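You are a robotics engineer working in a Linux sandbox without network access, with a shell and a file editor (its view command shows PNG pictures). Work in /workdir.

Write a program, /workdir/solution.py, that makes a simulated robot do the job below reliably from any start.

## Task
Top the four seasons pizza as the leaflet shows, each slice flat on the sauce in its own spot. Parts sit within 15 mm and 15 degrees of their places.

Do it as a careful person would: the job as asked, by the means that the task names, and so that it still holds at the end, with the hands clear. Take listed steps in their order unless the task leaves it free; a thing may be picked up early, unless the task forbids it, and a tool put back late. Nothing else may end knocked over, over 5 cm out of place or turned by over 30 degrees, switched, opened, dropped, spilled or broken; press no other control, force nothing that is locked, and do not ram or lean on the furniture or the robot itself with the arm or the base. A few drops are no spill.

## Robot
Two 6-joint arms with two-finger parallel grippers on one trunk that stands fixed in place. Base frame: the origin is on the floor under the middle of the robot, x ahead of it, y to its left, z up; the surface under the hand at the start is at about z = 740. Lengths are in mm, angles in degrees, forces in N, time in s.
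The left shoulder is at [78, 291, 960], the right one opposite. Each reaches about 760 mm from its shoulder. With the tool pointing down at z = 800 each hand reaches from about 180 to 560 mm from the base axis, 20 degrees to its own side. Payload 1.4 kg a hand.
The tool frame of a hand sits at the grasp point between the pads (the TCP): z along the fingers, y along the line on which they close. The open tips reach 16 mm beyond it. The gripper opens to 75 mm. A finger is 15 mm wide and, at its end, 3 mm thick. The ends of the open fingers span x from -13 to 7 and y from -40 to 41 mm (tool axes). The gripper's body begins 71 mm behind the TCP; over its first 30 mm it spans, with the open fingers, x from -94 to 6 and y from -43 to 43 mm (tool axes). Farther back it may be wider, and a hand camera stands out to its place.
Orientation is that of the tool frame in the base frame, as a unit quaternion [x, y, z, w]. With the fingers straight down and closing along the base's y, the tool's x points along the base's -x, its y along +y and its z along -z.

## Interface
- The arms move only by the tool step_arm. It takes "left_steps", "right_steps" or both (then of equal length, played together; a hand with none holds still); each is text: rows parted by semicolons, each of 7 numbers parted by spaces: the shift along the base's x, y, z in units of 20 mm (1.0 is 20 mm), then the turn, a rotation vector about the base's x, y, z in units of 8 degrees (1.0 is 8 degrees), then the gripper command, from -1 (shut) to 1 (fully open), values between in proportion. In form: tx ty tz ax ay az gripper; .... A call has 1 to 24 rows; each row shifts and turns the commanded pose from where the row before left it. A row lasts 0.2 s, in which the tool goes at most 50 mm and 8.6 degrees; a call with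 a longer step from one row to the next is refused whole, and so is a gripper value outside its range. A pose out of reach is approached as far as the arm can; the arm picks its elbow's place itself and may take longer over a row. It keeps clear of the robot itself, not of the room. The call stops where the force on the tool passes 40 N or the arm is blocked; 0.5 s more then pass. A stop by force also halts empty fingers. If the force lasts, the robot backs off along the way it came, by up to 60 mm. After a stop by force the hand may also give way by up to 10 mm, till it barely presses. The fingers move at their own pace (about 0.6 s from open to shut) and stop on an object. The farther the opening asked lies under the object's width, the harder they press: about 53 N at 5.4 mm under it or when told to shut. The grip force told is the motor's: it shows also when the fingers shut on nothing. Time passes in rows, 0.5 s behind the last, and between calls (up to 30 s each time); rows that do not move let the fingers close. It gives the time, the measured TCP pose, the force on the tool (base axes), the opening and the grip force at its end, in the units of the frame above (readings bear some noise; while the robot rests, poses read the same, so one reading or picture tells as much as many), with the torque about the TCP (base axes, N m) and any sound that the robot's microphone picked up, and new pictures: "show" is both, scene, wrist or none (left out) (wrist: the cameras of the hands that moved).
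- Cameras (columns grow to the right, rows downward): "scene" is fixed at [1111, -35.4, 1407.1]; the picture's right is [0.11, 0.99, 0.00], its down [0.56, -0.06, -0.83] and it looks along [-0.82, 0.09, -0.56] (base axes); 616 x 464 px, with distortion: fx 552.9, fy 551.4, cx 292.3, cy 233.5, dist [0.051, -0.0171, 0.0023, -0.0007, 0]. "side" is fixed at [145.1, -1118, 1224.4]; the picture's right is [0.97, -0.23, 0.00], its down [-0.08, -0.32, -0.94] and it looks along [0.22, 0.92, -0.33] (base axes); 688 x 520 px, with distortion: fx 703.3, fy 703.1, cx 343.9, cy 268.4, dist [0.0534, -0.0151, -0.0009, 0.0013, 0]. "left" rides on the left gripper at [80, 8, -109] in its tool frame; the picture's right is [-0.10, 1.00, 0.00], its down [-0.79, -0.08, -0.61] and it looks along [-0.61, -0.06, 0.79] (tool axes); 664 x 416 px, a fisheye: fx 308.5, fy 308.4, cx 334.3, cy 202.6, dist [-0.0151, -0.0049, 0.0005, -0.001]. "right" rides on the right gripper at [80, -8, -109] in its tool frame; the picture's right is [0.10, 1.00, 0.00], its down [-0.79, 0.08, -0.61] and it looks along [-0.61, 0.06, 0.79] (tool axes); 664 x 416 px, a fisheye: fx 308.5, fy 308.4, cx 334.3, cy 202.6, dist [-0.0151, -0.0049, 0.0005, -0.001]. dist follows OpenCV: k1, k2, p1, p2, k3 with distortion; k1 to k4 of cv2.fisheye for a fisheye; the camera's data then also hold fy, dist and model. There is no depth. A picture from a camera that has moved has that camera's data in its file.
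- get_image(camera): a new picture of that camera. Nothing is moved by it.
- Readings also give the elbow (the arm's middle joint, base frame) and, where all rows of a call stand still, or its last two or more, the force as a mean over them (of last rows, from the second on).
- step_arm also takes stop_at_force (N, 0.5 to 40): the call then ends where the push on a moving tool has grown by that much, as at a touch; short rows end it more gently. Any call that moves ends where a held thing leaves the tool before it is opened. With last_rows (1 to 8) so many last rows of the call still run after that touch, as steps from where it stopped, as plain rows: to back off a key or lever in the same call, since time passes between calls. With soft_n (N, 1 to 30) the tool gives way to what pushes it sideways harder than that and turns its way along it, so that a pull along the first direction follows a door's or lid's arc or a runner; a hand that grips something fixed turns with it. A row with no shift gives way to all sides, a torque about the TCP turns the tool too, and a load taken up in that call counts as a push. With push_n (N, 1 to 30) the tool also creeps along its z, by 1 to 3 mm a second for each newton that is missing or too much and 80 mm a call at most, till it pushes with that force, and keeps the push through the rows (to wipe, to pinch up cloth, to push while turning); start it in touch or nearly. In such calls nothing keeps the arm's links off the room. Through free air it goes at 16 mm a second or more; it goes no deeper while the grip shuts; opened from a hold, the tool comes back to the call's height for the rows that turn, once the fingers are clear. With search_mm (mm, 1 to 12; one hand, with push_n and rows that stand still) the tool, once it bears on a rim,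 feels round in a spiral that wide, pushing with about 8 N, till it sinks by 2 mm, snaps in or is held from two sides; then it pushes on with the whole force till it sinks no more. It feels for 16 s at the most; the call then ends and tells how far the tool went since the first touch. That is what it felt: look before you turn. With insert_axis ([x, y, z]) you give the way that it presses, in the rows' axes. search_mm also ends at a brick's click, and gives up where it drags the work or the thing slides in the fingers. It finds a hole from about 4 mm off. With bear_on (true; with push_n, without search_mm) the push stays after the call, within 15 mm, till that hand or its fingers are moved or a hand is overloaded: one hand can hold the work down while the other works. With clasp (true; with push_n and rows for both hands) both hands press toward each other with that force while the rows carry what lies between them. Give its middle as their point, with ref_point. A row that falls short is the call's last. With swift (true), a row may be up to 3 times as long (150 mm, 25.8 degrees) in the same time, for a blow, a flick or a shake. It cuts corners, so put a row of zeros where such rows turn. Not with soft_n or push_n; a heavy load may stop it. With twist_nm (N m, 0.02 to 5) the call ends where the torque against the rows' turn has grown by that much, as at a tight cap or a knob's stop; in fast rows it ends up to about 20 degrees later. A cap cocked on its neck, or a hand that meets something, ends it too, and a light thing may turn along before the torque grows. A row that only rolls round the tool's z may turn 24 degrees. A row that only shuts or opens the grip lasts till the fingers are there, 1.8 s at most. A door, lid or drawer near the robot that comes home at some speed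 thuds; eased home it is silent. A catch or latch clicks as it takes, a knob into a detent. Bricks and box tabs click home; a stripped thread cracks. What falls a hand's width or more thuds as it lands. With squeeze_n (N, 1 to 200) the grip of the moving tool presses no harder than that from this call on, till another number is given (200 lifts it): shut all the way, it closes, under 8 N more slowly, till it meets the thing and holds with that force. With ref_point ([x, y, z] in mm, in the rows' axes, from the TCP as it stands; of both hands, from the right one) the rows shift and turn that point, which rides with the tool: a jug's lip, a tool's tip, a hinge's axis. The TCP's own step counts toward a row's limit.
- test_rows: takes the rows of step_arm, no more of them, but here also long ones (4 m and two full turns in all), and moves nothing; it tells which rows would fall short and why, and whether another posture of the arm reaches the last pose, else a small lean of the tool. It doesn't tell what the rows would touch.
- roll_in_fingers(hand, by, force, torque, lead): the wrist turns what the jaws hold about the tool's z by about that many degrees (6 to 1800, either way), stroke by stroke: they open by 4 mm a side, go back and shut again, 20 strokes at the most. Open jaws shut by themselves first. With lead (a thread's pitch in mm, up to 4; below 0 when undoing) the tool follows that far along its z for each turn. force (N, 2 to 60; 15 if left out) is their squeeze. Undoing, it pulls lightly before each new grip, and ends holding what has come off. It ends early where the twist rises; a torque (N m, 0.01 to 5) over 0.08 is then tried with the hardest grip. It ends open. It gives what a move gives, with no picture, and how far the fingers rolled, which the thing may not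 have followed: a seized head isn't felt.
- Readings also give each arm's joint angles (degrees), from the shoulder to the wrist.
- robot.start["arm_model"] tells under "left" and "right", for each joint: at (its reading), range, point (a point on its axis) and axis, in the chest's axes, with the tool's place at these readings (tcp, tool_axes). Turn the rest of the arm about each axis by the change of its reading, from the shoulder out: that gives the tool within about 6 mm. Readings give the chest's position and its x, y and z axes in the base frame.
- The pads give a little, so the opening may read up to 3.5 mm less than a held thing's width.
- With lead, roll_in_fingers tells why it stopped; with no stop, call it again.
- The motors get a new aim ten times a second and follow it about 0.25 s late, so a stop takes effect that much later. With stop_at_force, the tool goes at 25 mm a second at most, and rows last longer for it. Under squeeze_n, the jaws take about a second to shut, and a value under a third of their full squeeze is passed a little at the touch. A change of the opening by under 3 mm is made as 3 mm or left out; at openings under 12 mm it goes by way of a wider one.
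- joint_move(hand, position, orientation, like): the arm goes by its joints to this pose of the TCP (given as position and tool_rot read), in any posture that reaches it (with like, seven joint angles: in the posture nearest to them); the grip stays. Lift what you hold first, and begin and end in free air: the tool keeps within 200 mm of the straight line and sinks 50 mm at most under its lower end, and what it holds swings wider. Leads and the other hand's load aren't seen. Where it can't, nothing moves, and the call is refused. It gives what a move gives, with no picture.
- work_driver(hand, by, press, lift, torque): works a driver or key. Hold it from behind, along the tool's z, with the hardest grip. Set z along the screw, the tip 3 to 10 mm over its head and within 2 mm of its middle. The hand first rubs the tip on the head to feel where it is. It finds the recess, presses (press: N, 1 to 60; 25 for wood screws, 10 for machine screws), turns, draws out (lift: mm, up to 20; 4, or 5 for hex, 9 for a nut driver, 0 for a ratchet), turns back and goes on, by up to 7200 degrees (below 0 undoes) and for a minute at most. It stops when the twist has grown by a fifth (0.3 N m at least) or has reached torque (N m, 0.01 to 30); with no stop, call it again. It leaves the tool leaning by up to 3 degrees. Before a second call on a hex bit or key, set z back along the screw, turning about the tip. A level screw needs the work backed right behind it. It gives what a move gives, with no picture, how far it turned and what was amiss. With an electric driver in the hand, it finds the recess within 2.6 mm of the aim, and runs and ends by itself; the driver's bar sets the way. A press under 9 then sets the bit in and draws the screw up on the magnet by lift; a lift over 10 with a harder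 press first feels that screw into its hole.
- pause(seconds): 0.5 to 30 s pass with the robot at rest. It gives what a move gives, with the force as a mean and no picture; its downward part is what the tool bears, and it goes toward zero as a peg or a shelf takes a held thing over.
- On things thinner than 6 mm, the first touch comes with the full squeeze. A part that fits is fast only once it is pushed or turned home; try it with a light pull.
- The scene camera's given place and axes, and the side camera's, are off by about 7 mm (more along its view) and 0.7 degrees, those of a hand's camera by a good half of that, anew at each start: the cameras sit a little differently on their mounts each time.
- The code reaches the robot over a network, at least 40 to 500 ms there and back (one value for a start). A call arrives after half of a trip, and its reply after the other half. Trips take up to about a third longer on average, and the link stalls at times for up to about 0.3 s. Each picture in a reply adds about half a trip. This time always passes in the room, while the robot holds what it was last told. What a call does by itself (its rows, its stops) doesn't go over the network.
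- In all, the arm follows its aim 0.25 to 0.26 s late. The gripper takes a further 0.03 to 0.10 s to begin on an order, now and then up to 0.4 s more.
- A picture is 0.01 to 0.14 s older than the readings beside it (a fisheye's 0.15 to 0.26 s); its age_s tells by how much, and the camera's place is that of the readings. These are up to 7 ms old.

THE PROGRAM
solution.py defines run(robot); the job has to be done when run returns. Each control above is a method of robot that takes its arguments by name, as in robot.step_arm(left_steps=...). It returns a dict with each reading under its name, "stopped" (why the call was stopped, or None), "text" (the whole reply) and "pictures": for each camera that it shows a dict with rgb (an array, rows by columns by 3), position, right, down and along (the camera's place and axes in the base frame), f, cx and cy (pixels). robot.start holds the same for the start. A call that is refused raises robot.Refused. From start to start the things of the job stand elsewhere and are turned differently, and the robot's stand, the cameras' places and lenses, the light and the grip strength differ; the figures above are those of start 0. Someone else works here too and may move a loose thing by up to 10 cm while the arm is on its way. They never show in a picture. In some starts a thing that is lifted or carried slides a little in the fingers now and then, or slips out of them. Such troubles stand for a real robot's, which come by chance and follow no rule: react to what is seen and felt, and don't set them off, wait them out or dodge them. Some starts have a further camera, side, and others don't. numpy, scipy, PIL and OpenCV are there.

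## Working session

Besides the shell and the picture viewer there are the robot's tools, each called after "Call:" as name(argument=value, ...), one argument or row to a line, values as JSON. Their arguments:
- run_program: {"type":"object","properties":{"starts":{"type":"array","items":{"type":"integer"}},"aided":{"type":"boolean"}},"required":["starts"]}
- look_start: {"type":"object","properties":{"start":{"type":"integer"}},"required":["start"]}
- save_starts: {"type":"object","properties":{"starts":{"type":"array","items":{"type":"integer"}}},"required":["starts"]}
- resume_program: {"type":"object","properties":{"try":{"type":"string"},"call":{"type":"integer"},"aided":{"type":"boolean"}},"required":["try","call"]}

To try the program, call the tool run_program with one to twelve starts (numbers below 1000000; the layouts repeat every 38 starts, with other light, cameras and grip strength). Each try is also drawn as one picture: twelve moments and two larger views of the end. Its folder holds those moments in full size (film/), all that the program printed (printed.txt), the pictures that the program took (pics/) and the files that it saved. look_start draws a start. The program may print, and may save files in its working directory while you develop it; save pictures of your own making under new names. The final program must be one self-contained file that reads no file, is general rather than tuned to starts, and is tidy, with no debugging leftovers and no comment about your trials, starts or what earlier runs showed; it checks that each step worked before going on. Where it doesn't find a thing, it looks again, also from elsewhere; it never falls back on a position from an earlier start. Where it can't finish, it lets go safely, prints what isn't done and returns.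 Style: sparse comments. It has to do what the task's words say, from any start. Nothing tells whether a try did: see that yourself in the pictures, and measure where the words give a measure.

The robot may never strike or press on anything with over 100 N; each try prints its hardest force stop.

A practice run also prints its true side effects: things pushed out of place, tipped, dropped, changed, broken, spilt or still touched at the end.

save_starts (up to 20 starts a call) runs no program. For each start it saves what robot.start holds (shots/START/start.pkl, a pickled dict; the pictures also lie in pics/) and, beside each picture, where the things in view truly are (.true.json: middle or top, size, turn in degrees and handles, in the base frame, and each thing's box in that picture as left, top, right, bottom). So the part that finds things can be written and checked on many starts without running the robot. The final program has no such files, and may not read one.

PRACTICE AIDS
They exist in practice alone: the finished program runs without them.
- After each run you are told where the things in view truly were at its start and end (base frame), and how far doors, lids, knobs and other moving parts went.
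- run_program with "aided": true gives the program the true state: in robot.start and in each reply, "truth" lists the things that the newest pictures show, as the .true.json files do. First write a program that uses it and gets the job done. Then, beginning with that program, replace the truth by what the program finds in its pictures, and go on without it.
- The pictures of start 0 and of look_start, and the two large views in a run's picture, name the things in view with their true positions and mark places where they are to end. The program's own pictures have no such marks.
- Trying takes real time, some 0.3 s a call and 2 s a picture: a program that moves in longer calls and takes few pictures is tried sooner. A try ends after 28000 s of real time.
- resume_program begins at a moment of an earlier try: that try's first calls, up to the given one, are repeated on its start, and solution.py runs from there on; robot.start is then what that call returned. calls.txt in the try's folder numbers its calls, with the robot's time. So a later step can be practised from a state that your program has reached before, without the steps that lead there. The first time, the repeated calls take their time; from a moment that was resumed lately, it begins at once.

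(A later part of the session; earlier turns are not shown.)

```bash
cd /workdir; cut -c1-200 runs/016_start0/trace.txt | grep -v " move \| shift " | head -190
```

```text
3 5s look () -> None L bas(3,-0,0,-69) tom(15,-3,-1) mus(11,-4,-0,-3) mus(12,-1,0,-2) boa +1
4 5s forget_base () -> None  +0
5 9s look () -> None L boa(7,-3,-0) bas(9,-2,0,-1) +1
1 9s find_base () -> True  +5
8 17s look () -> None R boa(7,-6,-0) bas(8,-5,0,-1) +1
9 17s seat () -> [440.3,45.0]  +0
11 26s look () -> None L tom(12,-6,0) mus(11,-6,0,-1) mus(12,-5,0,-1) boa(9,-6,-0) bas(9,-5,0,-1) mus(12,-4,-0,-1) +1
13 32s set_fingers (0 0 0) -> None w17.0 F5.8 +1
13 32s shut () -> 17.0  +1
   STOP 14 stopped in row 11 (left hand): the held thing left the tool; the commanded pose is now the
15 36s set_fingers (32) -> None w31.4 F0.1 +1
9 38s stroke (L [[375.4,149.5,762.7,360.0,14.0],[424.5,154.8,762.7,345.8,14.0],[473.5,148.1,762.7,331.7,14.0],[519.4,129.9,762.7,317.5,14.0]]) -> [406.5,44.6]  +8
17 38s forget_base () -> None  +0
18 40s look () -> None L mus(11,-6,0,-1) boa(8,-6,-0) bas(8,-5,0,-1) +1
17 40s find_base ([406.5,44.6]) -> True  +2
19 40s seat () -> [442.0,45.2]  +0
20 44s look () -> None L mus(12,-6,0,-1) boa(8,-6,-0) bas(8,-5,0,-1) +1
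22 50s set_fingers (0 0 0) -> None w16.6 F5.4 +1
22 50s shut () -> 16.6  +1
24 54s set_fingers (32) -> None w31.8 F0.0 +1
19 56s stroke (L [[444.4,152.2,762.6,340.0,14.0],[470.7,148.6,762.6,332.5,14.0],[496.3,141.7,762.6,325.0,14.0],[520.9,131.5,762.6,317.5,14.0]]) -> [442.8,46.5]  +7
26 56s forget_base () -> None  +0
27 57s look () -> None L mus(12,-6,0,-1) boa(8,-6,-0) bas(9,-5,0,-0) +1
26 57s find_base ([442.8,46.5]) -> True  +2
28 57s seat () -> [442.1,45.2]  +0
29 63s look () -> None L bas(9,-5,0,0) +1
31 68s set_fingers (0 0 0) -> None w16.6 F6.2 +1
31 68s shut () -> 16.6  +1
33 71s set_fingers (32) -> None w31.4 F0.0 +1
28 72s stroke (L [[320.5,87.3,762.8,250.0,14.0],[325.9,88.4,762.8,249.2,14.0],[331.2,89.3,762.8,248.3,14.0],[336.6,90.2,762.8,247.5,14.0]]) -> [443.3,46.5]  +7
35 72s forget_base () -> None  +0
36 75s look () -> None L mus(12,-5,0,-1) bas(9,-5,0,-0) +1
35 75s find_base ([443.3,46.5]) -> True  +2
37 75s seat () -> [442.3,45.4]  +0
9 75s seat_base () -> True  +28
39 82s look () -> None R boa bas(9,-7,0,-0) cou(7,-5,-0) cou(7,-6,0) oli(8,-5,0) oli(7,-5,0) +1
41 85s look () -> None R boa cou(8,-6,0) moz(8,-4,0) +1
42 85s plan_transfer (mozz[520, -212, 757] spot[0, 0] (R L)) -> (R 14 g10)  +0
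43 88s look () -> None R bas(9,-6,0,-0) cou(7,-6,0) moz(7,-5,1) +1
44 88s plan_transfer (mozz[519, -213, 758] spot[0, 0] (R)) -> (R 14 g10)  +0
46 93s set_fingers (45.0) -> None w45.1 F1.0 +1
   STOP 47 stopped in row 2 (right hand): the held thing left the tool; the commanded pose is now the
47 94s set_fingers (52.3 43.8) -> None w42.5 F5.7 +1
42 94s pick (mozz[520, -212, 757] spot[0, 0]) -> R  +6
48 94s landing (R spot[0, 0]) -> [437.5,51.2,764.2,39.7,14.6]  +0
49 99s look () -> None R mus(12,-5,0,-1) mus(12,-5,0,-2) bas(9,-6,0,-0) Hmoz(8,-9,1) +1
50 99s landing (R spot[0, 0]) -> [438.4,53.6,765.0,39.7,14.6]  +0
53 104s set_fingers (51.8) -> None w51.4 F0.0 +1
55 106s look () -> None R mus(12,-5,-0,-2) mus(12,-5,0,-2) bas(9,-6,0,-0) moz(10,-5,0) +1
48 106s place (R spot[0, 0]) -> None  +8
56 106s plan_transfer (toma[483, 375, 755] spot[34, 34] (L R)) -> (L 14 g60)  +0
58 114s look () -> None L tom(11,-6,0) mus(11,-6,0,-1) tom(11,-5,-0) +1
59 114s plan_transfer (toma[482, 374, 755] spot[34, 34] (L)) -> (L 14 g60)  +0
62 119s set_fingers (39.0) -> None w39.2 F0.7 +1
63 120s set_fingers (46.1 37.6) -> None w36.6 F3.4 +1
56 120s pick (toma[483, 375, 755] spot[34, 34]) -> L  +8
64 120s landing (L spot[34, 34]) -> [474.6,83.1,764.1,6.4,14.0]  +0
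65 124s look () -> None L mus(11,-6,-0,-1) bas(9,-6,0,-0) moz(10,-6,1) Htom(9,-7,1) +1
66 124s landing (L spot[34, 34]) -> [473.0,83.0,764.1,6.4,14.0]  +0
70 131s set_fingers (45.6) -> None w45.5 F0.0 +1
72 132s look () -> None L mus(11,-6,-0,-1) bas(9,-6,0,-0) moz(10,-6,1) tom(10,-7,0) +1
64 132s place (L spot[34, 34]) -> None  +9
73 132s plan_transfer (toma[367, 395, 755] spot[37, 75] (L R)) -> (L 14 g50)  +0
74 137s look () -> None L mus(11,-6,-0,-1) mus(12,-5,-0,-1) tom(12,-5,0) tom(12,-6,1) +1
75 137s plan_transfer (toma[368, 395, 755] spot[37, 75] (L)) -> (L 14 g50)  +0
77 142s set_fingers (39.0) -> None w38.9 F1.0 +1
78 143s set_fingers (46.3 37.8) -> None w38.1 F1.3 +1
79 144s set_fingers (45.2 36.7) -> None w37.4 F0.2 +1
80 146s set_fingers (43.7 35.2) -> None w35.1 F0.9 +1
81 147s set_fingers (42.4 33.9) -> None w34.4 F0.2 +1
82 148s set_fingers (49.0) -> None w49.2 F0.0 +1
84 150s look () -> None L mus(11,-7,0,-1) tom(11,-6,1) +1
73 150s pick (toma[367, 395, 755] spot[37, 75]) -> None  +12
85 150s plan_transfer (toma[236, 411, 752] spot[37, 75] (L R)) -> (L 14 g90)  +0
86 153s look () -> None L mus(10,-6,0,-1) tom(11,-5,1) tom(20,-2,-5) +1
87 153s plan_transfer (toma[236, 412, 752] spot[37, 75] (L)) -> (L 14 g90)  +0
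90 159s set_fingers (39.0) -> None w37.4 F2.8 +1
85 159s pick (toma[236, 411, 752] spot[37, 75]) -> L  +6
91 159s landing (L spot[37, 75]) -> [470.3,123.4,763.2,-101.9,14.0]  +0
93 167s set_fingers (47.0) -> None w47.0 F0.1 +1
96 170s look () -> None L boa(8,-7,-0) bas(8,-7,0,-0) moz(9,-7,1) tom(8,-8,1) +1
91 170s place (L spot[37, 75]) -> None  +6
97 170s plan_transfer (toma[376, 397, 750] spot[37, 75] (L R)) -> (L 14 g40)  +0
99 178s look () -> None L mus(10,-8,1,-1) tom(10,-5,2) +1
97 178s pick (toma[376, 397, 750] spot[37, 75]) -> None  +3
100 178s plan_transfer (toma[236, 413, 753] spot[37, 75] (L R)) -> (L 14 g90)  +0
101 182s look () -> None L mus(10,-6,1,-1) tom(10,-6,3) tom(18,-3,-4) +1
102 182s plan_transfer (toma[236, 412, 754] spot[37, 75] (L)) -> (L 14 g90)  +0
104 187s set_fingers (39.0) -> None w39.2 F0.0 +1
105 188s set_fingers (46.0 37.5) -> None w37.7 F0.1 +1
106 190s set_fingers (44.5 36.0) -> None w35.5 F0.0 +1
107 191s set_fingers (43.0 34.5) -> None w34.4 F0.3 +1
   STOP 108 stopped in row 2 (left hand): the held thing left the tool; the commanded pose is now the 
108 192s set_fingers (41.5 33.0) -> None w32.2 F4.6 +1
100 192s pick (toma[236, 413, 753] spot[37, 75]) -> L  +9
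109 192s landing (L spot[37, 75]) -> [469.0,122.9,763.3,-102.5,14.3]  +0
111 200s look () -> None L boa(8,-8,-0) bas(8,-8,0,-0) moz(8,-7,1) Htom(9,-8,2) +1
112 200s landing (L spot[37, 75]) -> [469.3,124.9,763.8,-102.5,14.3]  +0
115 205s set_fingers (41.0) -> None w41.1 F0.1 +1
117 207s look () -> None L boa(8,-8,-0) bas(8,-8,1,-0) moz(8,-7,1) tom(8,-8,1) tom(6,-16,-7) +1
109 207s place (L spot[37, 75]) -> None  +9
118 207s plan_transfer (toma[467, 115, 764] spot[37, 75] (L R)) -> (L 14 g130)  +0
119 210s look () -> None L boa(8,-8,-0) bas(8,-8,1,-0) tom(8,-8,1) tom(11,-16,-7) +1
120 210s plan_transfer (toma[472, 115, 764] spot[37, 75] (L)) -> (L 14 g130)  +0
123 215s look () -> None L boa(8,-8,-0) bas(8,-8,1,-0) tom(8,-9,1) tom(10,-15,-7) +1
118 215s pick (toma[467, 115, 764] spot[37, 75]) -> None  +6
124 215s plan_transfer (toma[471, 116, 764] spot[37, 75] (L R)) -> (R 26 g-90)  +0
126 222s look () -> None R mus(11,-7,1,-2) mus(10,-7,1,-2) bas(7,-8,1,-0) tom(7,-9,1) tom(12,3,-8) +1
127 222s plan_transfer (toma[473, 134, 763] spot[37, 75] (R)) -> (R 31 g-90)  +0
128 225s look () -> None R mus(11,-7,1,-2) mus(10,-7,1,-2) bas(7,-8,1,-0) tom(8,-9,1) tom(12,2,-7) +1
129 225s plan_transfer (toma[473, 133, 764] spot[37, 75] (R)) -> (R 31 g-90)  +0
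132 229s look () -> None R mus(10,-7,1,-2) mus(10,-7,1,-2) bas(7,-8,1,-0) tom(8,-8,1) tom(12,2,-7) +1
124 229s pick (toma[471, 116, 764] spot[37, 75]) -> None  +9
133 229s plan_transfer (toma[473, 133, 764] spot[37, 75] (L R)) -> (R 31 g-90)  +0
134 231s look () -> None R mus(10,-7,1,-2) mus(9,-7,1,-2) bas(7,-8,1,-0) tom(8,-8,1) tom(12,3,-7) +1
135 231s plan_transfer (toma[473, 134, 764] spot[37, 75] (R)) -> (R 31 g-90)  +0
139 237s look () -> None R mus(10,-7,1,-2) mus(9,-7,1,-2) bas(7,-8,1,-0) tom(8,-8,1) tom(12,3,-7) +1
133 237s pick (toma[473, 133, 764] spot[37, 75]) -> None  +7
140 237s plan_transfer (toma[374, 396, 751] spot[37, 75] (L R)) -> (L 14 g40)  +0
142 245s look () -> None L mus(9,-8,1,-1) +1
140 245s pick (toma[374, 396, 751] spot[37, 75]) -> None  +3
143 245s plan_transfer (toma[473, 133, 764] spot[37, 75] (L R)) -> (L 14 g-130)  +0
144 248s look () -> None L mus(10,-8,1,-1) mus(10,-8,1,-2) bas(7,-8,1,-0) moz(7,-9,1) tom(7,-9,1) tom(15,-7,-7) +1
145 248s plan_transfer (toma[476, 124, 764] spot[37, 75] (L)) -> (L 14 g-120)  +0
148 254s look () -> None L mus(10,-8,1,-1) mus(10,-8,1,-2) mus(9,-7,1,-2) bas(7,-8,1,-0) moz(7,-9,1) tom(7,-9,1) tom(13,-5,-7) +1
143 254s pick (toma[473, 133, 764] spot[37, 75]) -> None  +6
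149 254s plan_transfer (toma[475, 126, 764] spot[37, 75] (L R)) -> (R 31 g-90)  +0
151 263s look () -> None R mus(10,-8,1,-2) mus(9,-7,1,-2) bas(5,-10,1,-2) tom(7,-10,2) tom(10,1,-7) +1
152 263s plan_transfer (toma[472, 132, 764] spot[37, 75] (R)) -> (R 31 g-90)  +0
156 270s look () -> None R mus(10,-8,1,-2) mus(9,-7,1,-2) bas(6,-9,1,-1) tom(7,-9,1) tom(11,1,-7) +1
149 270s pick (toma[475, 126, 764] spot[37, 75]) -> None  +8
157 270s plan_transfer (toma[473, 132, 764] spot[37, 75] (L R)) -> (L 14 g-180)  +0
159 278s look () -> None L mus(10,-8,1,-1) bas(6,-8,1,-0) moz(7,-9,1) tom(7,-9,1) tom(8,-10,0) +1
160 278s plan_transfer (toma[470, 121, 771] spot[37, 75] (L)) -> (L 14 g120)  +0
161 283s look () -> None L boa(8,-8,-0) bas(7,-8,1,-0) tom(7,-9,2) tom(7,-11,-0) +1
162 283s plan_transfer (toma[469, 120, 771] spot[37, 75] (L)) -> (L 14 g120)  +0
165 289s set_fingers (39.0) -> None w39.2 F0.0 +1
166 290s set_fingers (46.0 37.5) -> None w37.4 F0.0 +1
167 293s set_fingers (44.5 36.0) -> None w36.3 F0.1 +1
   STOP 168 stopped in row 2 (left hand): the held thing left the tool; the commanded pose is now the 
168 295s set_fingers (43.0 34.5) -> None w34.4 F1.0 +1
   STOP 169 stopped in row 2 (left hand): the held thing left the tool; the commanded pose is now the 
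169 296s set_fingers (41.8 33.3) -> None w32.9 F4.7 +1
157 296s pick (toma[473, 132, 764] spot[37, 75]) -> L  +13
170 296s landing (L spot[37, 75]) -> [468.3,122.4,766.3,-100.1,14.2]  +0
171 299s look () -> None L boa(8,-8,-0) bas(7,-8,1,-0) moz(7,-9,2) Htom(8,-12,0) +1
172 299s landing (L spot[37, 75]) -> [470.1,123.5,766.7,-100.1,14.2]  +0
174 304s set_fingers (41.3) -> None w40.7 F0.1 +1
176 305s look () -> None L boa(8,-8,-0) bas(8,-8,1,-0) moz(8,-8,2) tom(7,-8,2) tom(6,-15,-6) +1
170 305s place (L spot[37, 75]) -> None  +7
177 305s plan_transfer (toma[468, 119, 765] spot[37, 75] (L R)) -> (R 26 g-80)  +0
179 314s look () -> None R mus(10,-8,1,-2) mus(9,-7,1,-2) bas(7,-8,1,-0) moz(8,-8,2) tom(7,-8,2) tom(12,2,-7) +1
180 314s plan_transfer (toma[474, 136, 764] spot[37, 75] (R)) -> (R 31 g-80)  +0
181 318s look () -> None R mus(10,-8,1,-2) mus(9,-8,1,-2) bas(7,-9,1,-0) tom(7,-9,2) tom(12,1,-6) +1
182 318s plan_transfer (toma[474, 135, 765] spot[37, 75] (R)) -> (R 31 g-80)  +0
186 324s look () -> None R mus(10,-8,1,-2) mus(9,-8,1,-2) bas(7,-9,1,-0) tom(7,-9,2) tom(12,1,-6) +1
177 324s pick (toma[468, 119, 765] spot[37, 75]) -> None  +10
187 324s plan_transfer (toma[474, 135, 765] spot[37, 75] (L R)) -> (R 31 g-80)  +0
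189 327s forget_base () -> None  +0
188 327s look () -> None R bas(6,-8,-1,-1) tom(7,-9,-1) tom(12,1,-9) +1
187 327s pick (toma[474, 135, 765] spot[37, 75]) -> None  +2
189 327s plan_transfer (toma[474, 135, 762] spot[37, 75] (L R)) -> (R 31 g-80)  +0
190 330s look () -> None R mus(10,-8,1,-2) mus(9,-8,1,-2) bas(6,-8,-0,-1) tom(7,-9,0) tom(12,2,-8) +1
191 330s plan_transfer (toma[474, 136, 763] spot[37, 75] (R)) -> (R 31 g-80)  +0
195 336s look () -> None R mus(10,-8,1,-2) mus(9,-8,1,-2) bas(5,-9,-0,-2) tom(7,-10,1) tom(12,1,-8) +1
189 336s pick (toma[474, 135, 762] spot[37, 75]) -> None  +7
196 336s plan_transfer (toma[475, 136, 763] spot[37, 75] (L R)) -> (L 14 g170)  +0
198 344s look () -> None L boa(7,-9,-0) bas(6,-9,0,-1) moz(6,-10,1) tom(8,-10,-0) +1
199 344s plan_transfer (toma[471, 125, 771] spot[37, 75] (L)) -> (L 14 g130)  +0
200 348s look () -> None L boa(7,-9,-0) bas(6,-9,0,-1) tom(7,-10,1) tom(7,-10,-0) +1
201 348s plan_transfer (toma[470, 125, 771] spot[37, 75] (L)) -> (L 14 g130)  +0
203 353s set_fingers (39.0) -> None w38.9 F0.0 +1
204 355s set_fingers (46.0 37.5) -> None w37.7 F0.0 +1
205 356s set_fingers (44.5 36.0) -> None w35.9 F0.9 +1
   STOP 206 stopped in row 2 (left hand): the held thing left the tool; the commanded pose is now the 
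206 358s set_fingers (43.2 34.7) -> None w33.7 F4.3 +1
196 358s pick (toma[475, 136, 763] spot[37, 75]) -> L  +11
207 358s landing (L spot[37, 75]) -> [466.6,124.7,764.2,-86.9,14.1]  +0
208 360s look () -> None L boa(7,-9,-0) bas(6,-9,0,-1) Htom(8,-10,1) +1
209 360s landing (L spot[37, 75]) -> [467.8,123.8,764.7,-86.9,14.1]  +0
213 366s set_fingers (42.7) -> None w42.5 F0.1 +1
215 368s look () -> None L boa(7,-9,-0) bas(6,-9,0,-1) tom(6,-10,1) tom(7,-15,-5) +1
207 368s place (L spot[37, 75]) -> None  +9
216 368s plan_transfer (toma[466, 121, 766] spot[37, 75] (L R)) -> (R 26 g-80)  +0
218 377s look () -> None R mus(9,-8,1,-2) mus(9,-8,1,-2) bas(6,-9,0,-1) tom(6,-10,1) tom(12,1,-8) +1
219 377s plan_transfer (toma[471, 137, 763] spot[37, 75] (R)) -> (R 31 g-80)  +0
223 384s look () -> None R mus(10,-9,1,-2) mus(9,-9,1,-2) bas(6,-9,1,-0) tom(6,-10,2) tom(12,0,-8) +1
216 384s pick (toma[466, 121, 766] spot[37, 75]) -> None  +8
224 384s plan_transfer (toma[471, 137, 763] spot[37, 75] (L R)) -> (R 31 g-80)  +0
225 386s look () -> None R mus(10,-9,1,-2) mus(9,-9,1,-2) bas(6,-9,1,-0) tom(6,-10,2) tom(13,2,-8) +1
```

View /workdir/runs/016_start0/film.png

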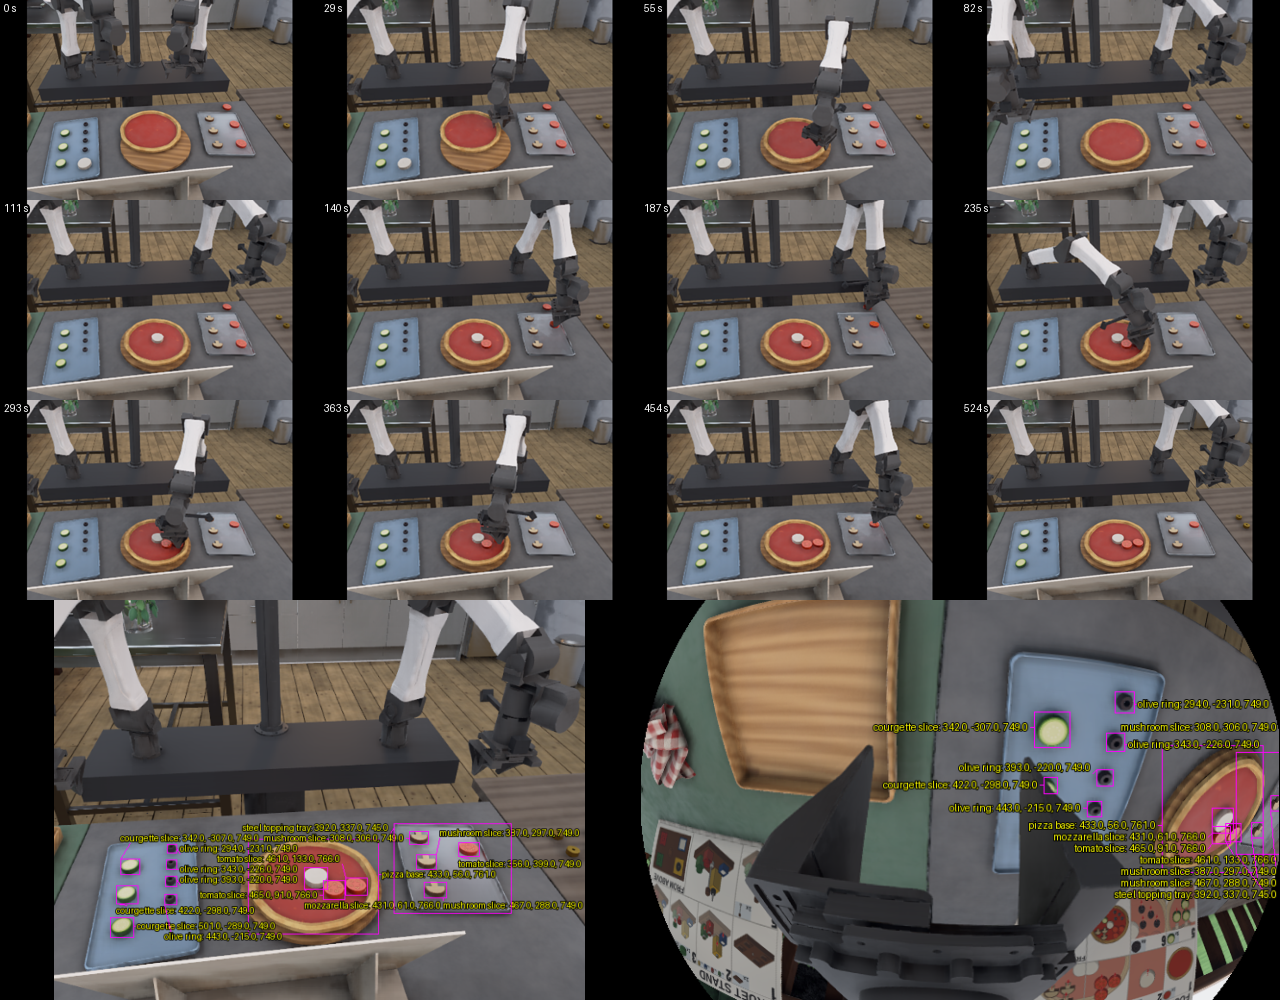

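```bash
cd /workdir; cat tmp/lg.py; python3 tmp/lg.py 016_start0 73 112 | cut -c1-220
```

```text
import sys,pickle,numpy as np
L=pickle.load(open(f'runs/{sys.argv[1]}/log.pkl','rb'))
for i in range(int(sys.argv[2]),int(sys.argv[3])+1):
    n,kw,r=L[i]
    if n!='step_arm': print(i,n,kw,r.get('time')); continue
    s='left' if 'left_steps' in kw else 'right'; rows=np.array([[float(x) for x in a.split()] for a in kw[s+'_steps'].split(';')])
    print(i,s[0],'t%.1f'%r['time'],len(rows),(rows[:,:6].sum(0)*[20,20,20,8,8,8]).round(1).tolist(),'g%.0f'%((rows[-1,6]+1)*37.5),r[s+'_position'],'F',r[s+'_contact_force'],'w',r[s+'_width'],r[s+'_finger_force'],'q',np.round(r[s+'_joint angles']).astype(int).tolist(),r['stopped'] or '')
    if len(sys.argv)>4: print(r['text'])
73 l t137.1 13 [-111.8, 300.0, -21.9, 1.4, 0.6, 66.3] g49 [353.9, 391.1, 788.9] F [-1.1, -1.0, 2.2] w 48.5 0.0 q [-17, 24, 0, 121, 30, 102, 54] 
74 get_image {'camera': 'left'} None
75 l t139.6 4 [-1.1, 1.9, -18.3, 0.0, 0.1, 0.4] g49 [353.4, 393.7, 770.2] F [0.8, -0.1, 1.1] w 48.5 0.0 q [-17, 27, 0, 123, 26, 102, 53] 
76 l t140.7 2 [1.1, -0.1, -12.0, -0.1, -0.2, 0.2] g49 [353.7, 393.9, 758.7] F [0.1, -0.8, 1.8] w 48.5 0.0 q [-18, 29, 0, 123, 24, 102, 54] 
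77 l t141.8 1 [0.0, 0.0, 0.0, 0.0, 0.0, 0.0] g39 [354.7, 394.1, 758.8] F [0.8, -1.1, 3.0] w 38.9 1.0 q [-18, 29, 0, 123, 24, 102, 54] 
78 l t143.3 2 [0.0, 0.0, 0.0, 0.0, 0.0, 0.0] g38 [355.5, 394.5, 759.0] F [4.9, 1.7, 0.6] w 38.1 1.3 q [-18, 29, 0, 123, 24, 102, 54] 
79 l t144.4 2 [0.0, 0.0, 0.0, 0.0, 0.0, 0.0] g37 [355.1, 394.2, 758.8] F [0.9, 0.8, 3.0] w 37.4 0.2 q [-18, 29, 0, 123, 24, 102, 54] 
80 l t145.8 2 [0.0, 0.0, 0.0, 0.0, 0.0, 0.0] g35 [354.0, 394.0, 758.7] F [0.1, 0.9, 2.9] w 35.1 0.9 q [-18, 29, 0, 123, 24, 102, 54] 
81 l t147.3 2 [0.0, 0.0, 0.0, 0.0, 0.0, 0.0] g34 [354.1, 394.0, 758.8] F [1.0, 0.5, 1.0] w 34.4 0.2 q [-18, 29, 0, 123, 24, 102, 54] 
82 l t148.4 1 [0.0, 0.0, 0.0, 0.0, 0.0, 0.0] g49 [353.1, 394.6, 759.0] F [-1.7, -1.2, 1.6] w 49.2 0.0 q [-18, 29, 0, 123, 24, 102, 54] 
83 l t150.0 5 [3.2, -0.1, 50.4, 0.2, -0.5, -0.3] g49 [353.3, 394.6, 804.1] F [1.4, -1.0, -1.9] w 49.6 0.1 q [-18, 22, 0, 120, 34, 102, 54] 
84 get_image {'camera': 'left'} None
85 l t153.2 6 [-132.8, 12.2, -19.5, -0.8, 0.5, 5.4] g49 [224.6, 407.0, 789.2] F [2.2, -0.1, 2.3] w 49.6 0.0 q [-32, 3, 0, 150, 21, 101, 44] 
86 get_image {'camera': 'left'} None
87 l t155.8 4 [-0.7, 0.8, -20.4, -0.3, 0.0, -0.0] g49 [224.1, 407.2, 768.2] F [0.4, 0.0, 1.7] w 49.6 0.0 q [-33, 8, 0, 151, 15, 101, 44] 
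88 l t156.9 2 [-0.4, -0.2, -12.6, -0.0, 0.0, -0.0] g49 [222.8, 407.3, 756.0] F [0.5, 0.1, 1.9] w 49.6 0.1 q [-33, 12, 0, 152, 11, 101, 44] 
89 l t157.7 1 [3.3, 2.8, 0.4, 0.3, -0.4, -0.2] g49 [222.5, 407.6, 755.7] F [-1.2, -0.8, 2.7] w 49.2 0.1 q [-33, 12, 0, 152, 11, 101, 43] 
90 l t158.6 1 [0.0, 0.0, 0.0, 0.0, 0.0, 0.0] g39 [226.1, 408.8, 755.4] F [0.1, 1.2, -0.9] w 37.4 2.8 q [-33, 12, 0, 151, 10, 101, 43] 
91 l t164.1 24 [179.6, -208.4, 48.2, -5.8, -0.6, -136.4] g39 [405.1, 202.2, 803.1] F [-3.7, 1.4, 0.7] w 40.0 0.0 q [16, 30, 0, 108, 35, 81, -42] 
92 l t166.3 8 [56.7, -65.7, -16.0, -2.1, 1.1, -43.4] g39 [464.0, 136.2, 789.5] F [3.3, -0.4, 1.3] w 40.0 0.0 q [22, 48, 0, 79, 54, 76, -80] 
93 l t167.4 1 [0.0, 0.0, 0.0, 0.0, 0.0, 0.0] g47 [464.0, 136.0, 789.1] F [0.1, 0.7, 1.5] w 47.0 0.1 q [22, 48, 0, 79, 54, 76, -80] 
94 l t168.9 4 [3.2, -2.1, 21.9, -0.2, -1.0, -0.2] g47 [464.1, 134.2, 804.7] F [8.8, -2.4, -0.9] w 47.0 0.0 q [23, 47, 0, 78, 56, 76, -80] 
95 l t170.2 3 [0.3, 2.4, 42.9, -0.1, 0.1, 0.4] g75 [464.0, 135.9, 847.8] F [-6.1, 1.8, -1.0] w 75.1 0.1 q [22, 44, 0, 74, 64, 76, -80] 
96 get_image {'camera': 'left'} None
97 l t177.1 24 [-101.6, 251.7, -48.7, 9.0, 1.4, 166.9] g49 [365.2, 385.4, 804.6] F [0.0, -0.1, 0.8] w 48.8 0.0 q [-16, 23, 0, 118, 34, 101, 48] 
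98 l t178.3 3 [-2.3, 9.7, -17.2, 0.3, -0.3, 6.6] g49 [362.6, 396.8, 788.3] F [0.8, 0.0, 1.4] w 48.8 0.0 q [-18, 26, 0, 119, 31, 102, 52] 
99 get_image {'camera': 'left'} None
100 l t181.8 8 [-138.0, 12.1, 1.0, -0.4, -0.1, 6.0] g49 [225.6, 409.1, 788.5] F [-0.6, 0.8, 1.6] w 48.8 0.0 q [-33, 4, 0, 149, 21, 101, 43] 
101 get_image {'camera': 'left'} None
102 l t184.4 4 [-0.0, -1.0, -19.6, -0.4, -0.0, -0.3] g49 [225.0, 409.0, 768.4] F [-0.7, -0.6, 1.9] w 48.8 0.1 q [-33, 9, 0, 150, 15, 101, 43] 
103 l t185.4 2 [-0.4, 0.0, -12.5, 0.1, 0.1, -0.1] g49 [224.6, 408.6, 755.8] F [-0.6, 0.0, 1.1] w 48.8 0.0 q [-33, 12, 0, 151, 11, 101, 43] 
104 l t186.9 1 [0.0, 0.0, 0.0, 0.0, 0.0, 0.0] g39 [222.0, 408.9, 755.9] F [0.3, -0.3, 1.0] w 39.2 0.0 q [-33, 12, 0, 151, 11, 101, 43] 
105 l t188.4 2 [0.0, 0.0, 0.0, 0.0, 0.0, 0.0] g38 [223.1, 410.4, 755.9] F [0.2, 0.6, 2.0] w 37.7 0.1 q [-33, 12, 0, 151, 11, 101, 42] 
106 l t189.8 2 [0.0, 0.0, 0.0, 0.0, 0.0, 0.0] g36 [223.0, 411.0, 755.8] F [-0.8, -0.1, 2.5] w 35.5 0.0 q [-34, 12, 0, 151, 10, 101, 42] 
107 l t191.1 2 [0.0, 0.0, 0.0, 0.0, 0.0, 0.0] g34 [222.6, 411.0, 756.0] F [0.1, 0.1, 3.7] w 34.4 0.3 q [-33, 12, 0, 151, 11, 102, 42] 
108 l t192.5 2 [0.0, 0.0, 0.0, 0.0, 0.0, 0.0] g33 [222.0, 410.6, 755.9] F [-1.0, 1.1, 3.0] w 32.2 4.6 q [-33, 12, 0, 151, 11, 102, 42] stopped in row 2 (left hand): the held thing left the tool; the commanded pose is now
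109 l t198.0 24 [181.4, -209.1, 46.2, -6.7, -2.7, -136.9] g33 [401.8, 202.7, 802.1] F [-4.7, 0.9, 0.6] w 32.2 4.3 q [16, 29, 0, 109, 34, 80, -43] 
110 l t200.2 8 [57.3, -64.4, -15.7, -1.5, 0.5, -42.7] g33 [461.3, 138.3, 787.2] F [-0.1, 0.1, 0.3] w 32.2 4.7 q [22, 48, 0, 80, 53, 76, -81] 
111 get_image {'camera': 'left'} None
112 l t201.9 2 [3.6, -0.0, 8.4, -0.8, -0.9, -0.3] g33 [462.8, 138.0, 790.6] F [3.0, -1.4, -0.5] w 32.2 4.5 q [22, 47, 0, 81, 53, 76, -81] 
```

```bash
cd /workdir; cut -c1-200 runs/016_start4/trace.txt | grep -v " move \| shift \|plan_tr" | head -150
```

```text
3 4s look () -> None L bas(-5,5,-3,2) tom(-13,2,2) mus(-8,2,-0,2) boa +1
4 4s forget_base () -> None  +0
5 8s look () -> None L boa bas(-5,4,-2,1) +1
1 8s find_base () -> True  +5
8 17s look () -> None R mus(-6,1,-0,-0) boa(-4,2,-0) bas(-6,2,-2,1) +1
9 17s seat () -> [498.4,49.1]  +0
11 27s look () -> None L bas(-4,-0,-3,-0) +1
14 34s set_fingers (0 0 0) -> None w0.0 F9.8 +1
14 34s shut () -> 0.0  +1
15 35s set_fingers (32) -> None w32.0 F0.1 +1
9 37s stroke (L [[591.3,93.7,762.8,400.0,36.0],[560.3,36.3,762.8,383.3,36.0],[514.5,-10.5,762.8,366.7,36.0],[457.4,-43.6,762.8,350.0,36.0]]) -> [518.7,179.6]  +8
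17 37s forget_base () -> None  +0
18 40s look () -> None L boa bas(-4,-0,-3,-0) +1
17 40s find_base ([518.7,179.6]) -> True  +2
19 40s seat () -> [497.0,46.6]  +0
21 45s forget_base () -> None  +0
20 45s look () -> None L bas(-11,-2,-3,-65) +1
19 45s stroke (L [[594.1,89.5,762.9,400.0,36.0],[563.2,32.1,762.9,383.3,36.0],[517.3,-14.7,762.9,366.7,36.0],[460.3,-47.8,762.9,350.0,36.0]]) -> [520.2,177.6]  +2
21 45s forget_base () -> None  +0
22 50s look () -> None L boa(-5,-1,-0) bas(-4,-1,-3,-1) +1
21 50s find_base ([520.2,177.6]) -> True  +2
23 50s seat () -> [497.0,46.3]  +0
24 56s look () -> None L bas(-5,0,-3,0) +1
   STOP 27 stopped in row 3 (left hand): the held thing left the tool; the commanded pose is now the 
27 63s set_fingers (0 0 0) -> None w0.0 F0.3 +1
28 64s set_fingers (0 0 0) -> None w0.0 F0.2 +1
29 66s set_fingers (0 0 0) -> None w0.0 F0.2 +1
27 66s shut () -> 0.0  +3
30 67s set_fingers (32) -> None w32.0 F0.0 +1
23 68s stroke (L [[594.1,88.7,762.9,400.0,36.0],[563.1,31.3,762.9,383.3,36.0],[517.2,-15.6,762.9,366.7,36.0],[460.2,-48.6,762.9,350.0,36.0]]) -> [518.6,178.1]  +9
32 68s forget_base () -> None  +0
33 71s look () -> None L boa(-5,-0,-0) bas(-4,1,-2,0) +1
32 71s find_base ([518.6,178.1]) -> True  +2
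34 71s seat () -> [497.5,46.8]  +0
35 76s look () -> None L bas(-4,1,-2,0) +1
38 84s set_fingers (0 0 0) -> None w0.0 F35.6 +1
38 84s shut () -> 0.0  +1
39 85s set_fingers (32) -> None w32.0 F0.1 +1
34 87s stroke (L [[595.8,88.3,762.8,400.0,36.0],[564.8,30.8,762.8,383.3,36.0],[519.0,-16.0,762.8,366.7,36.0],[462.0,-49.1,762.8,350.0,36.0]]) -> [521.9,176.2]  +7
41 87s forget_base () -> None  +0
42 90s look () -> None L boa(-4,-0,-0) bas(-5,0,-3,-1) +1
41 90s find_base ([521.9,176.2]) -> True  +2
43 90s seat () -> [497.6,46.8]  +0
44 96s look () -> None L bas(-5,0,-3,-0) +1
47 103s set_fingers (0 0 0) -> None w0.0 F26.3 +1
47 103s shut () -> 0.0  +1
48 104s set_fingers (32) -> None w32.0 F0.0 +1
43 106s stroke (L [[593.3,90.3,762.8,400.0,36.0],[562.4,32.8,762.8,383.3,36.0],[516.5,-14.0,762.8,366.7,36.0],[459.5,-47.0,762.8,350.0,36.0]]) -> [519.4,178.1]  +7
50 106s forget_base () -> None  +0
51 109s look () -> None L boa(-5,-0,-0) bas(-5,1,-2,-0) +1
50 109s find_base ([519.4,178.1]) -> True  +2
52 109s seat () -> [497.5,46.7]  +0
53 114s look () -> None L bas(-6,1,-3,-0) +1
56 122s set_fingers (0 0 0) -> None w14.4 F3.9 +1
56 122s shut () -> 14.4  +1
   STOP 57 stopped in row 7 (left hand): the held thing left the tool; the commanded pose is now the 
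58 126s set_fingers (32) -> None w32.0 F0.1 +1
52 127s stroke (L [[593.9,89.4,762.9,400.0,36.0],[563.0,31.9,762.9,383.3,36.0],[517.1,-14.9,762.9,366.7,36.0],[460.1,-47.9,762.9,350.0,36.0]]) -> [520.0,141.2]  +8
60 127s forget_base () -> None  +0
61 130s look () -> None L boa(-4,0,-0) bas(-3,-0,-1,-1) +1
60 130s find_base ([520.0,141.2]) -> True  +2
62 130s seat () -> [497.9,47.2]  +0
63 135s look () -> None L bas(-4,1,-2,-1) +1
   STOP 66 stopped in row 3 (left hand): the held thing left the tool; the commanded pose is now the 
66 143s set_fingers (0 0 0) -> None w0.0 F0.4 +1
67 144s set_fingers (0 0 0) -> None w0.0 F0.7 +1
68 145s set_fingers (0 0 0) -> None w0.0 F0.7 +1
66 145s shut () -> 0.0  +3
69 146s set_fingers (32) -> None w32.0 F0.1 +1
62 148s stroke (L [[577.0,47.1,763.1,390.0,36.0],[556.0,4.5,763.1,379.2,36.0],[527.5,-33.7,763.1,368.3,36.0],[492.4,-66.3,763.1,357.5,36.0]]) -> [519.0,147.5]  +9
71 148s forget_base () -> None  +0
72 151s look () -> None L boa(-4,1,-0) bas(-4,0,0,-0) mus(-3,0,-0,-1) mus(-3,0,-0,1) +1
71 151s find_base ([519.0,147.5]) -> True  +2
73 151s seat () -> [498.2,47.8]  +0
74 156s look () -> None L boa(-4,1,-0) bas(-4,1,-1,-0) +1
76 162s set_fingers (0 0 0) -> None w15.7 F5.8 +1
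76 162s shut () -> 15.7  +1
   STOP 77 stopped in row 11 (left hand): the held thing left the tool; the commanded pose is now the
78 167s set_fingers (32) -> None w32.0 F0.1 +1
73 169s stroke (L [[576.9,47.7,763.0,390.0,36.0],[555.9,5.1,763.0,379.2,36.0],[527.4,-33.0,763.0,368.3,36.0],[492.3,-65.6,763.0,357.5,36.0]]) -> [512.9,81.9]  +7
80 169s forget_base () -> None  +0
81 171s look () -> None L boa(-4,1,-0) mus(-3,1,-0,1) bas(-4,0,0,-0) mus(-3,0,-0,-1) +1
80 171s find_base ([512.9,81.9]) -> True  +2
82 171s seat () -> [498.5,47.9]  +0
84 180s look () -> None R mus(-3,2,-1,-2) mus(-2,-1,-1,-1) bas(-4,-1,-0,-1) mus(-2,-1,-0,-1) +1
86 186s set_fingers (0 0 0) -> None w15.7 F5.7 +1
86 186s shut () -> 15.7  +1
   STOP 87 stopped in row 10 (right hand): the held thing left the tool; the commanded pose is now th
88 190s set_fingers (32) -> None w32.0 F0.1 +1
82 192s stroke (R [[601.2,24.3,762.6,410.0,36.0],[567.4,-22.8,762.6,393.3,36.0],[521.7,-58.4,762.6,376.7,36.0],[467.9,-79.8,762.6,360.0,36.0]]) -> [496.4,58.9]  +8
90 192s forget_base () -> None  +0
92 198s look () -> None L boa(-4,0,-0) mus(-2,-0,-1,-0) mus(-3,-1,-0,-1) bas(-5,-1,0,0) +1
90 198s find_base ([496.4,58.9]) -> True  +3
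93 198s seat () -> [497.5,47.3]  +0
94 202s look () -> None L mus(-3,-0,-1,0) bas(-5,-1,-0,0) +1
96 208s set_fingers (0 0 0) -> None w15.4 F6.9 +1
96 208s shut () -> 15.4  +1
98 212s set_fingers (32) -> None w32.0 F0.0 +1
93 214s stroke (L [[535.0,168.2,762.3,340.0,36.0],[569.8,149.1,762.3,328.3,36.0],[600.1,123.4,762.3,316.7,36.0],[624.4,92.0,762.3,305.0,36.0]]) -> [530.3,25.8]  +7
100 214s forget_base () -> None  +0
101 216s look () -> None L boa(-6,1,-0) mus(-3,-0,-1,0) bas(-6,-0,0,0) oli(-6,-1,0) oli(-7,-1,0) oli(-6,-1,0) oli(-7,-1,-0) +1
100 216s find_base ([530.3,25.8]) -> True  +2
102 216s seat () -> [497.4,46.7]  +0
104 220s forget_base () -> None  +0
103 220s look () -> None L bas(2,-5,2,67) +1
102 220s stroke (L [[509.2,-82.7,762.8,350.0,26.0],[468.2,-71.5,762.8,337.5,26.0],[430.7,-51.6,762.8,325.0,26.0],[398.3,-24.2,762.8,312.5,26.0]]) -> [529.1,30.5]  +2
104 220s forget_base () -> None  +0
105 224s look () -> None L boa(-6,1,-0) mus(-3,0,-1,-0) oli(-7,0,0) oli(-8,0,-0) bas(-6,0,-0,-0) oli(-7,1,0) oli(-7,1,0) +1
104 224s find_base ([529.1,30.5]) -> True  +2
106 224s seat () -> [497.4,46.9]  +0
107 228s look () -> None L oli(-7,2,0) bas(-6,-0,-0,0) oli(-6,3,0) oli(-5,3,0) +1
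109 234s set_fingers (0 0 0) -> None w16.0 F4.6 +1
109 234s shut () -> 16.0  +1
   STOP 110 stopped in row 4 (left hand): the held thing left the tool; the commanded pose is now the 
111 237s set_fingers (32) -> None w32.0 F0.1 +1
106 238s stroke (L [[508.8,-81.9,762.5,350.0,26.0],[467.9,-70.7,762.5,337.5,26.0],[430.3,-50.8,762.5,325.0,26.0],[398.0,-23.4,762.5,312.5,26.0]]) -> [522.2,30.4]  +7
113 238s forget_base () -> None  +0
114 240s look () -> None L boa(-5,1,-1) mus(-3,0,-1,0) oli(-6,1,0) oli(-7,2,0) oli(-6,3,0) oli(-5,2,1) bas(-5,0,-0,-0) +1
113 240s find_base ([522.2,30.4]) -> True  +2
115 240s seat () -> [497.5,46.8]  +0
117 244s forget_base () -> None  +0
116 244s look () -> None L bas(2,-5,7,-0) +1
115 244s stroke (L [[507.8,-83.8,762.4,350.0,26.0],[466.8,-72.6,762.4,337.5,26.0],[429.3,-52.7,762.4,325.0,26.0],[396.9,-25.3,762.4,312.5,26.0]]) -> [527.7,29.4]  +2
117 244s forget_base () -> None  +0
118 248s look () -> None L boa(-5,1,-1) mus(-3,1,-0,0) oli(-6,1,0) bas(-5,1,-0,-0) oli(-6,2,0) oli(-6,2,0) oli(-7,2,-0) +1
117 248s find_base ([527.7,29.4]) -> True  +2
119 248s seat () -> [497.8,46.8]  +0
121 252s forget_base () -> None  +0
120 252s look () -> None L oli(-1,-1,0) oli(-1,-1,0) oli(-5,2,2) bas(-2,-1,1,1) +1
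119 252s stroke (L [[507.7,-83.6,762.1,350.0,26.0],[467.1,-71.1,762.1,337.5,26.0],[430.2,-50.1,762.1,325.0,26.0],[398.7,-21.6,762.1,312.5,26.0]]) -> [527.7,29.6]  +2
121 252s forget_base () -> None  +0
122 255s look () -> None L boa(-5,1,-1) mus(-4,1,-0,0) oli(-5,2,0) oli(-4,2,1) oli(-3,2,1) oli(-6,2,1) bas(-5,1,-0,0) +1
121 255s find_base ([527.7,29.6]) -> True  +2
9 255s seat_base () -> False  +114
125 262s look () -> None R oli(-4,2,0) oli(-4,2,1) oli(-3,2,1) bas(-5,1,-0,0) cou(-4,2,0) cou(-4,2,0) cou(-3,2,-0) +1
127 265s look () -> None R oli(-3,3,1) oli(-4,2,1) bas(-5,1,-0,0) cou(-4,2,0) cou(-3,2,0) moz(-4,3,0) +1
129 268s look () -> None R oli(-4,2,1) bas(-4,1,-0,0) cou(-3,2,0) moz(-3,3,0) +1
132 273s set_fingers (45.0) -> None w44.8 F1.1 +1
   STOP 133 stopped in row 2 (right hand): the held thing left the tool; the commanded pose is now the
133 275s set_fingers (52.3 43.8) -> None w43.2 F5.0 +1
128 275s pick (mozz[609, -179, 757] spot[0, 0]) -> R  +6
134 275s landing (R spot[0, 0]) -> [526.6,29.0,763.5,39.6,26.1]  +0
135 279s look () -> None R mus(-5,0,0,-1) mus(-5,1,-0,-1) bas(-5,1,-0,-0) Hmoz(-3,3,0) +1
136 279s landing (R spot[0, 0]) -> [525.9,27.8,764.0,39.6,26.1]  +0
137 282s set_fingers (51.8) -> None w52.2 F0.1 +1
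139 284s look () -> None R mus(-5,0,0,-1) boa(-5,1,-1) mus(-4,2,-0,0) mus(-5,1,-0,-1) bas(-5,1,-0,-0) moz(-4,2,-0) +1
134 284s place (R spot[0, 0]) -> None  +6
142 291s look () -> None L tom(-6,1,0) mus(-4,1,-0,0) mus(-4,1,-0,-1) +1
144 296s look () -> None L tom(-6,1,0) mus(-5,1,0,-1) +1
148 301s set_fingers (39.0) -> None w39.0 F0.7 +1
```

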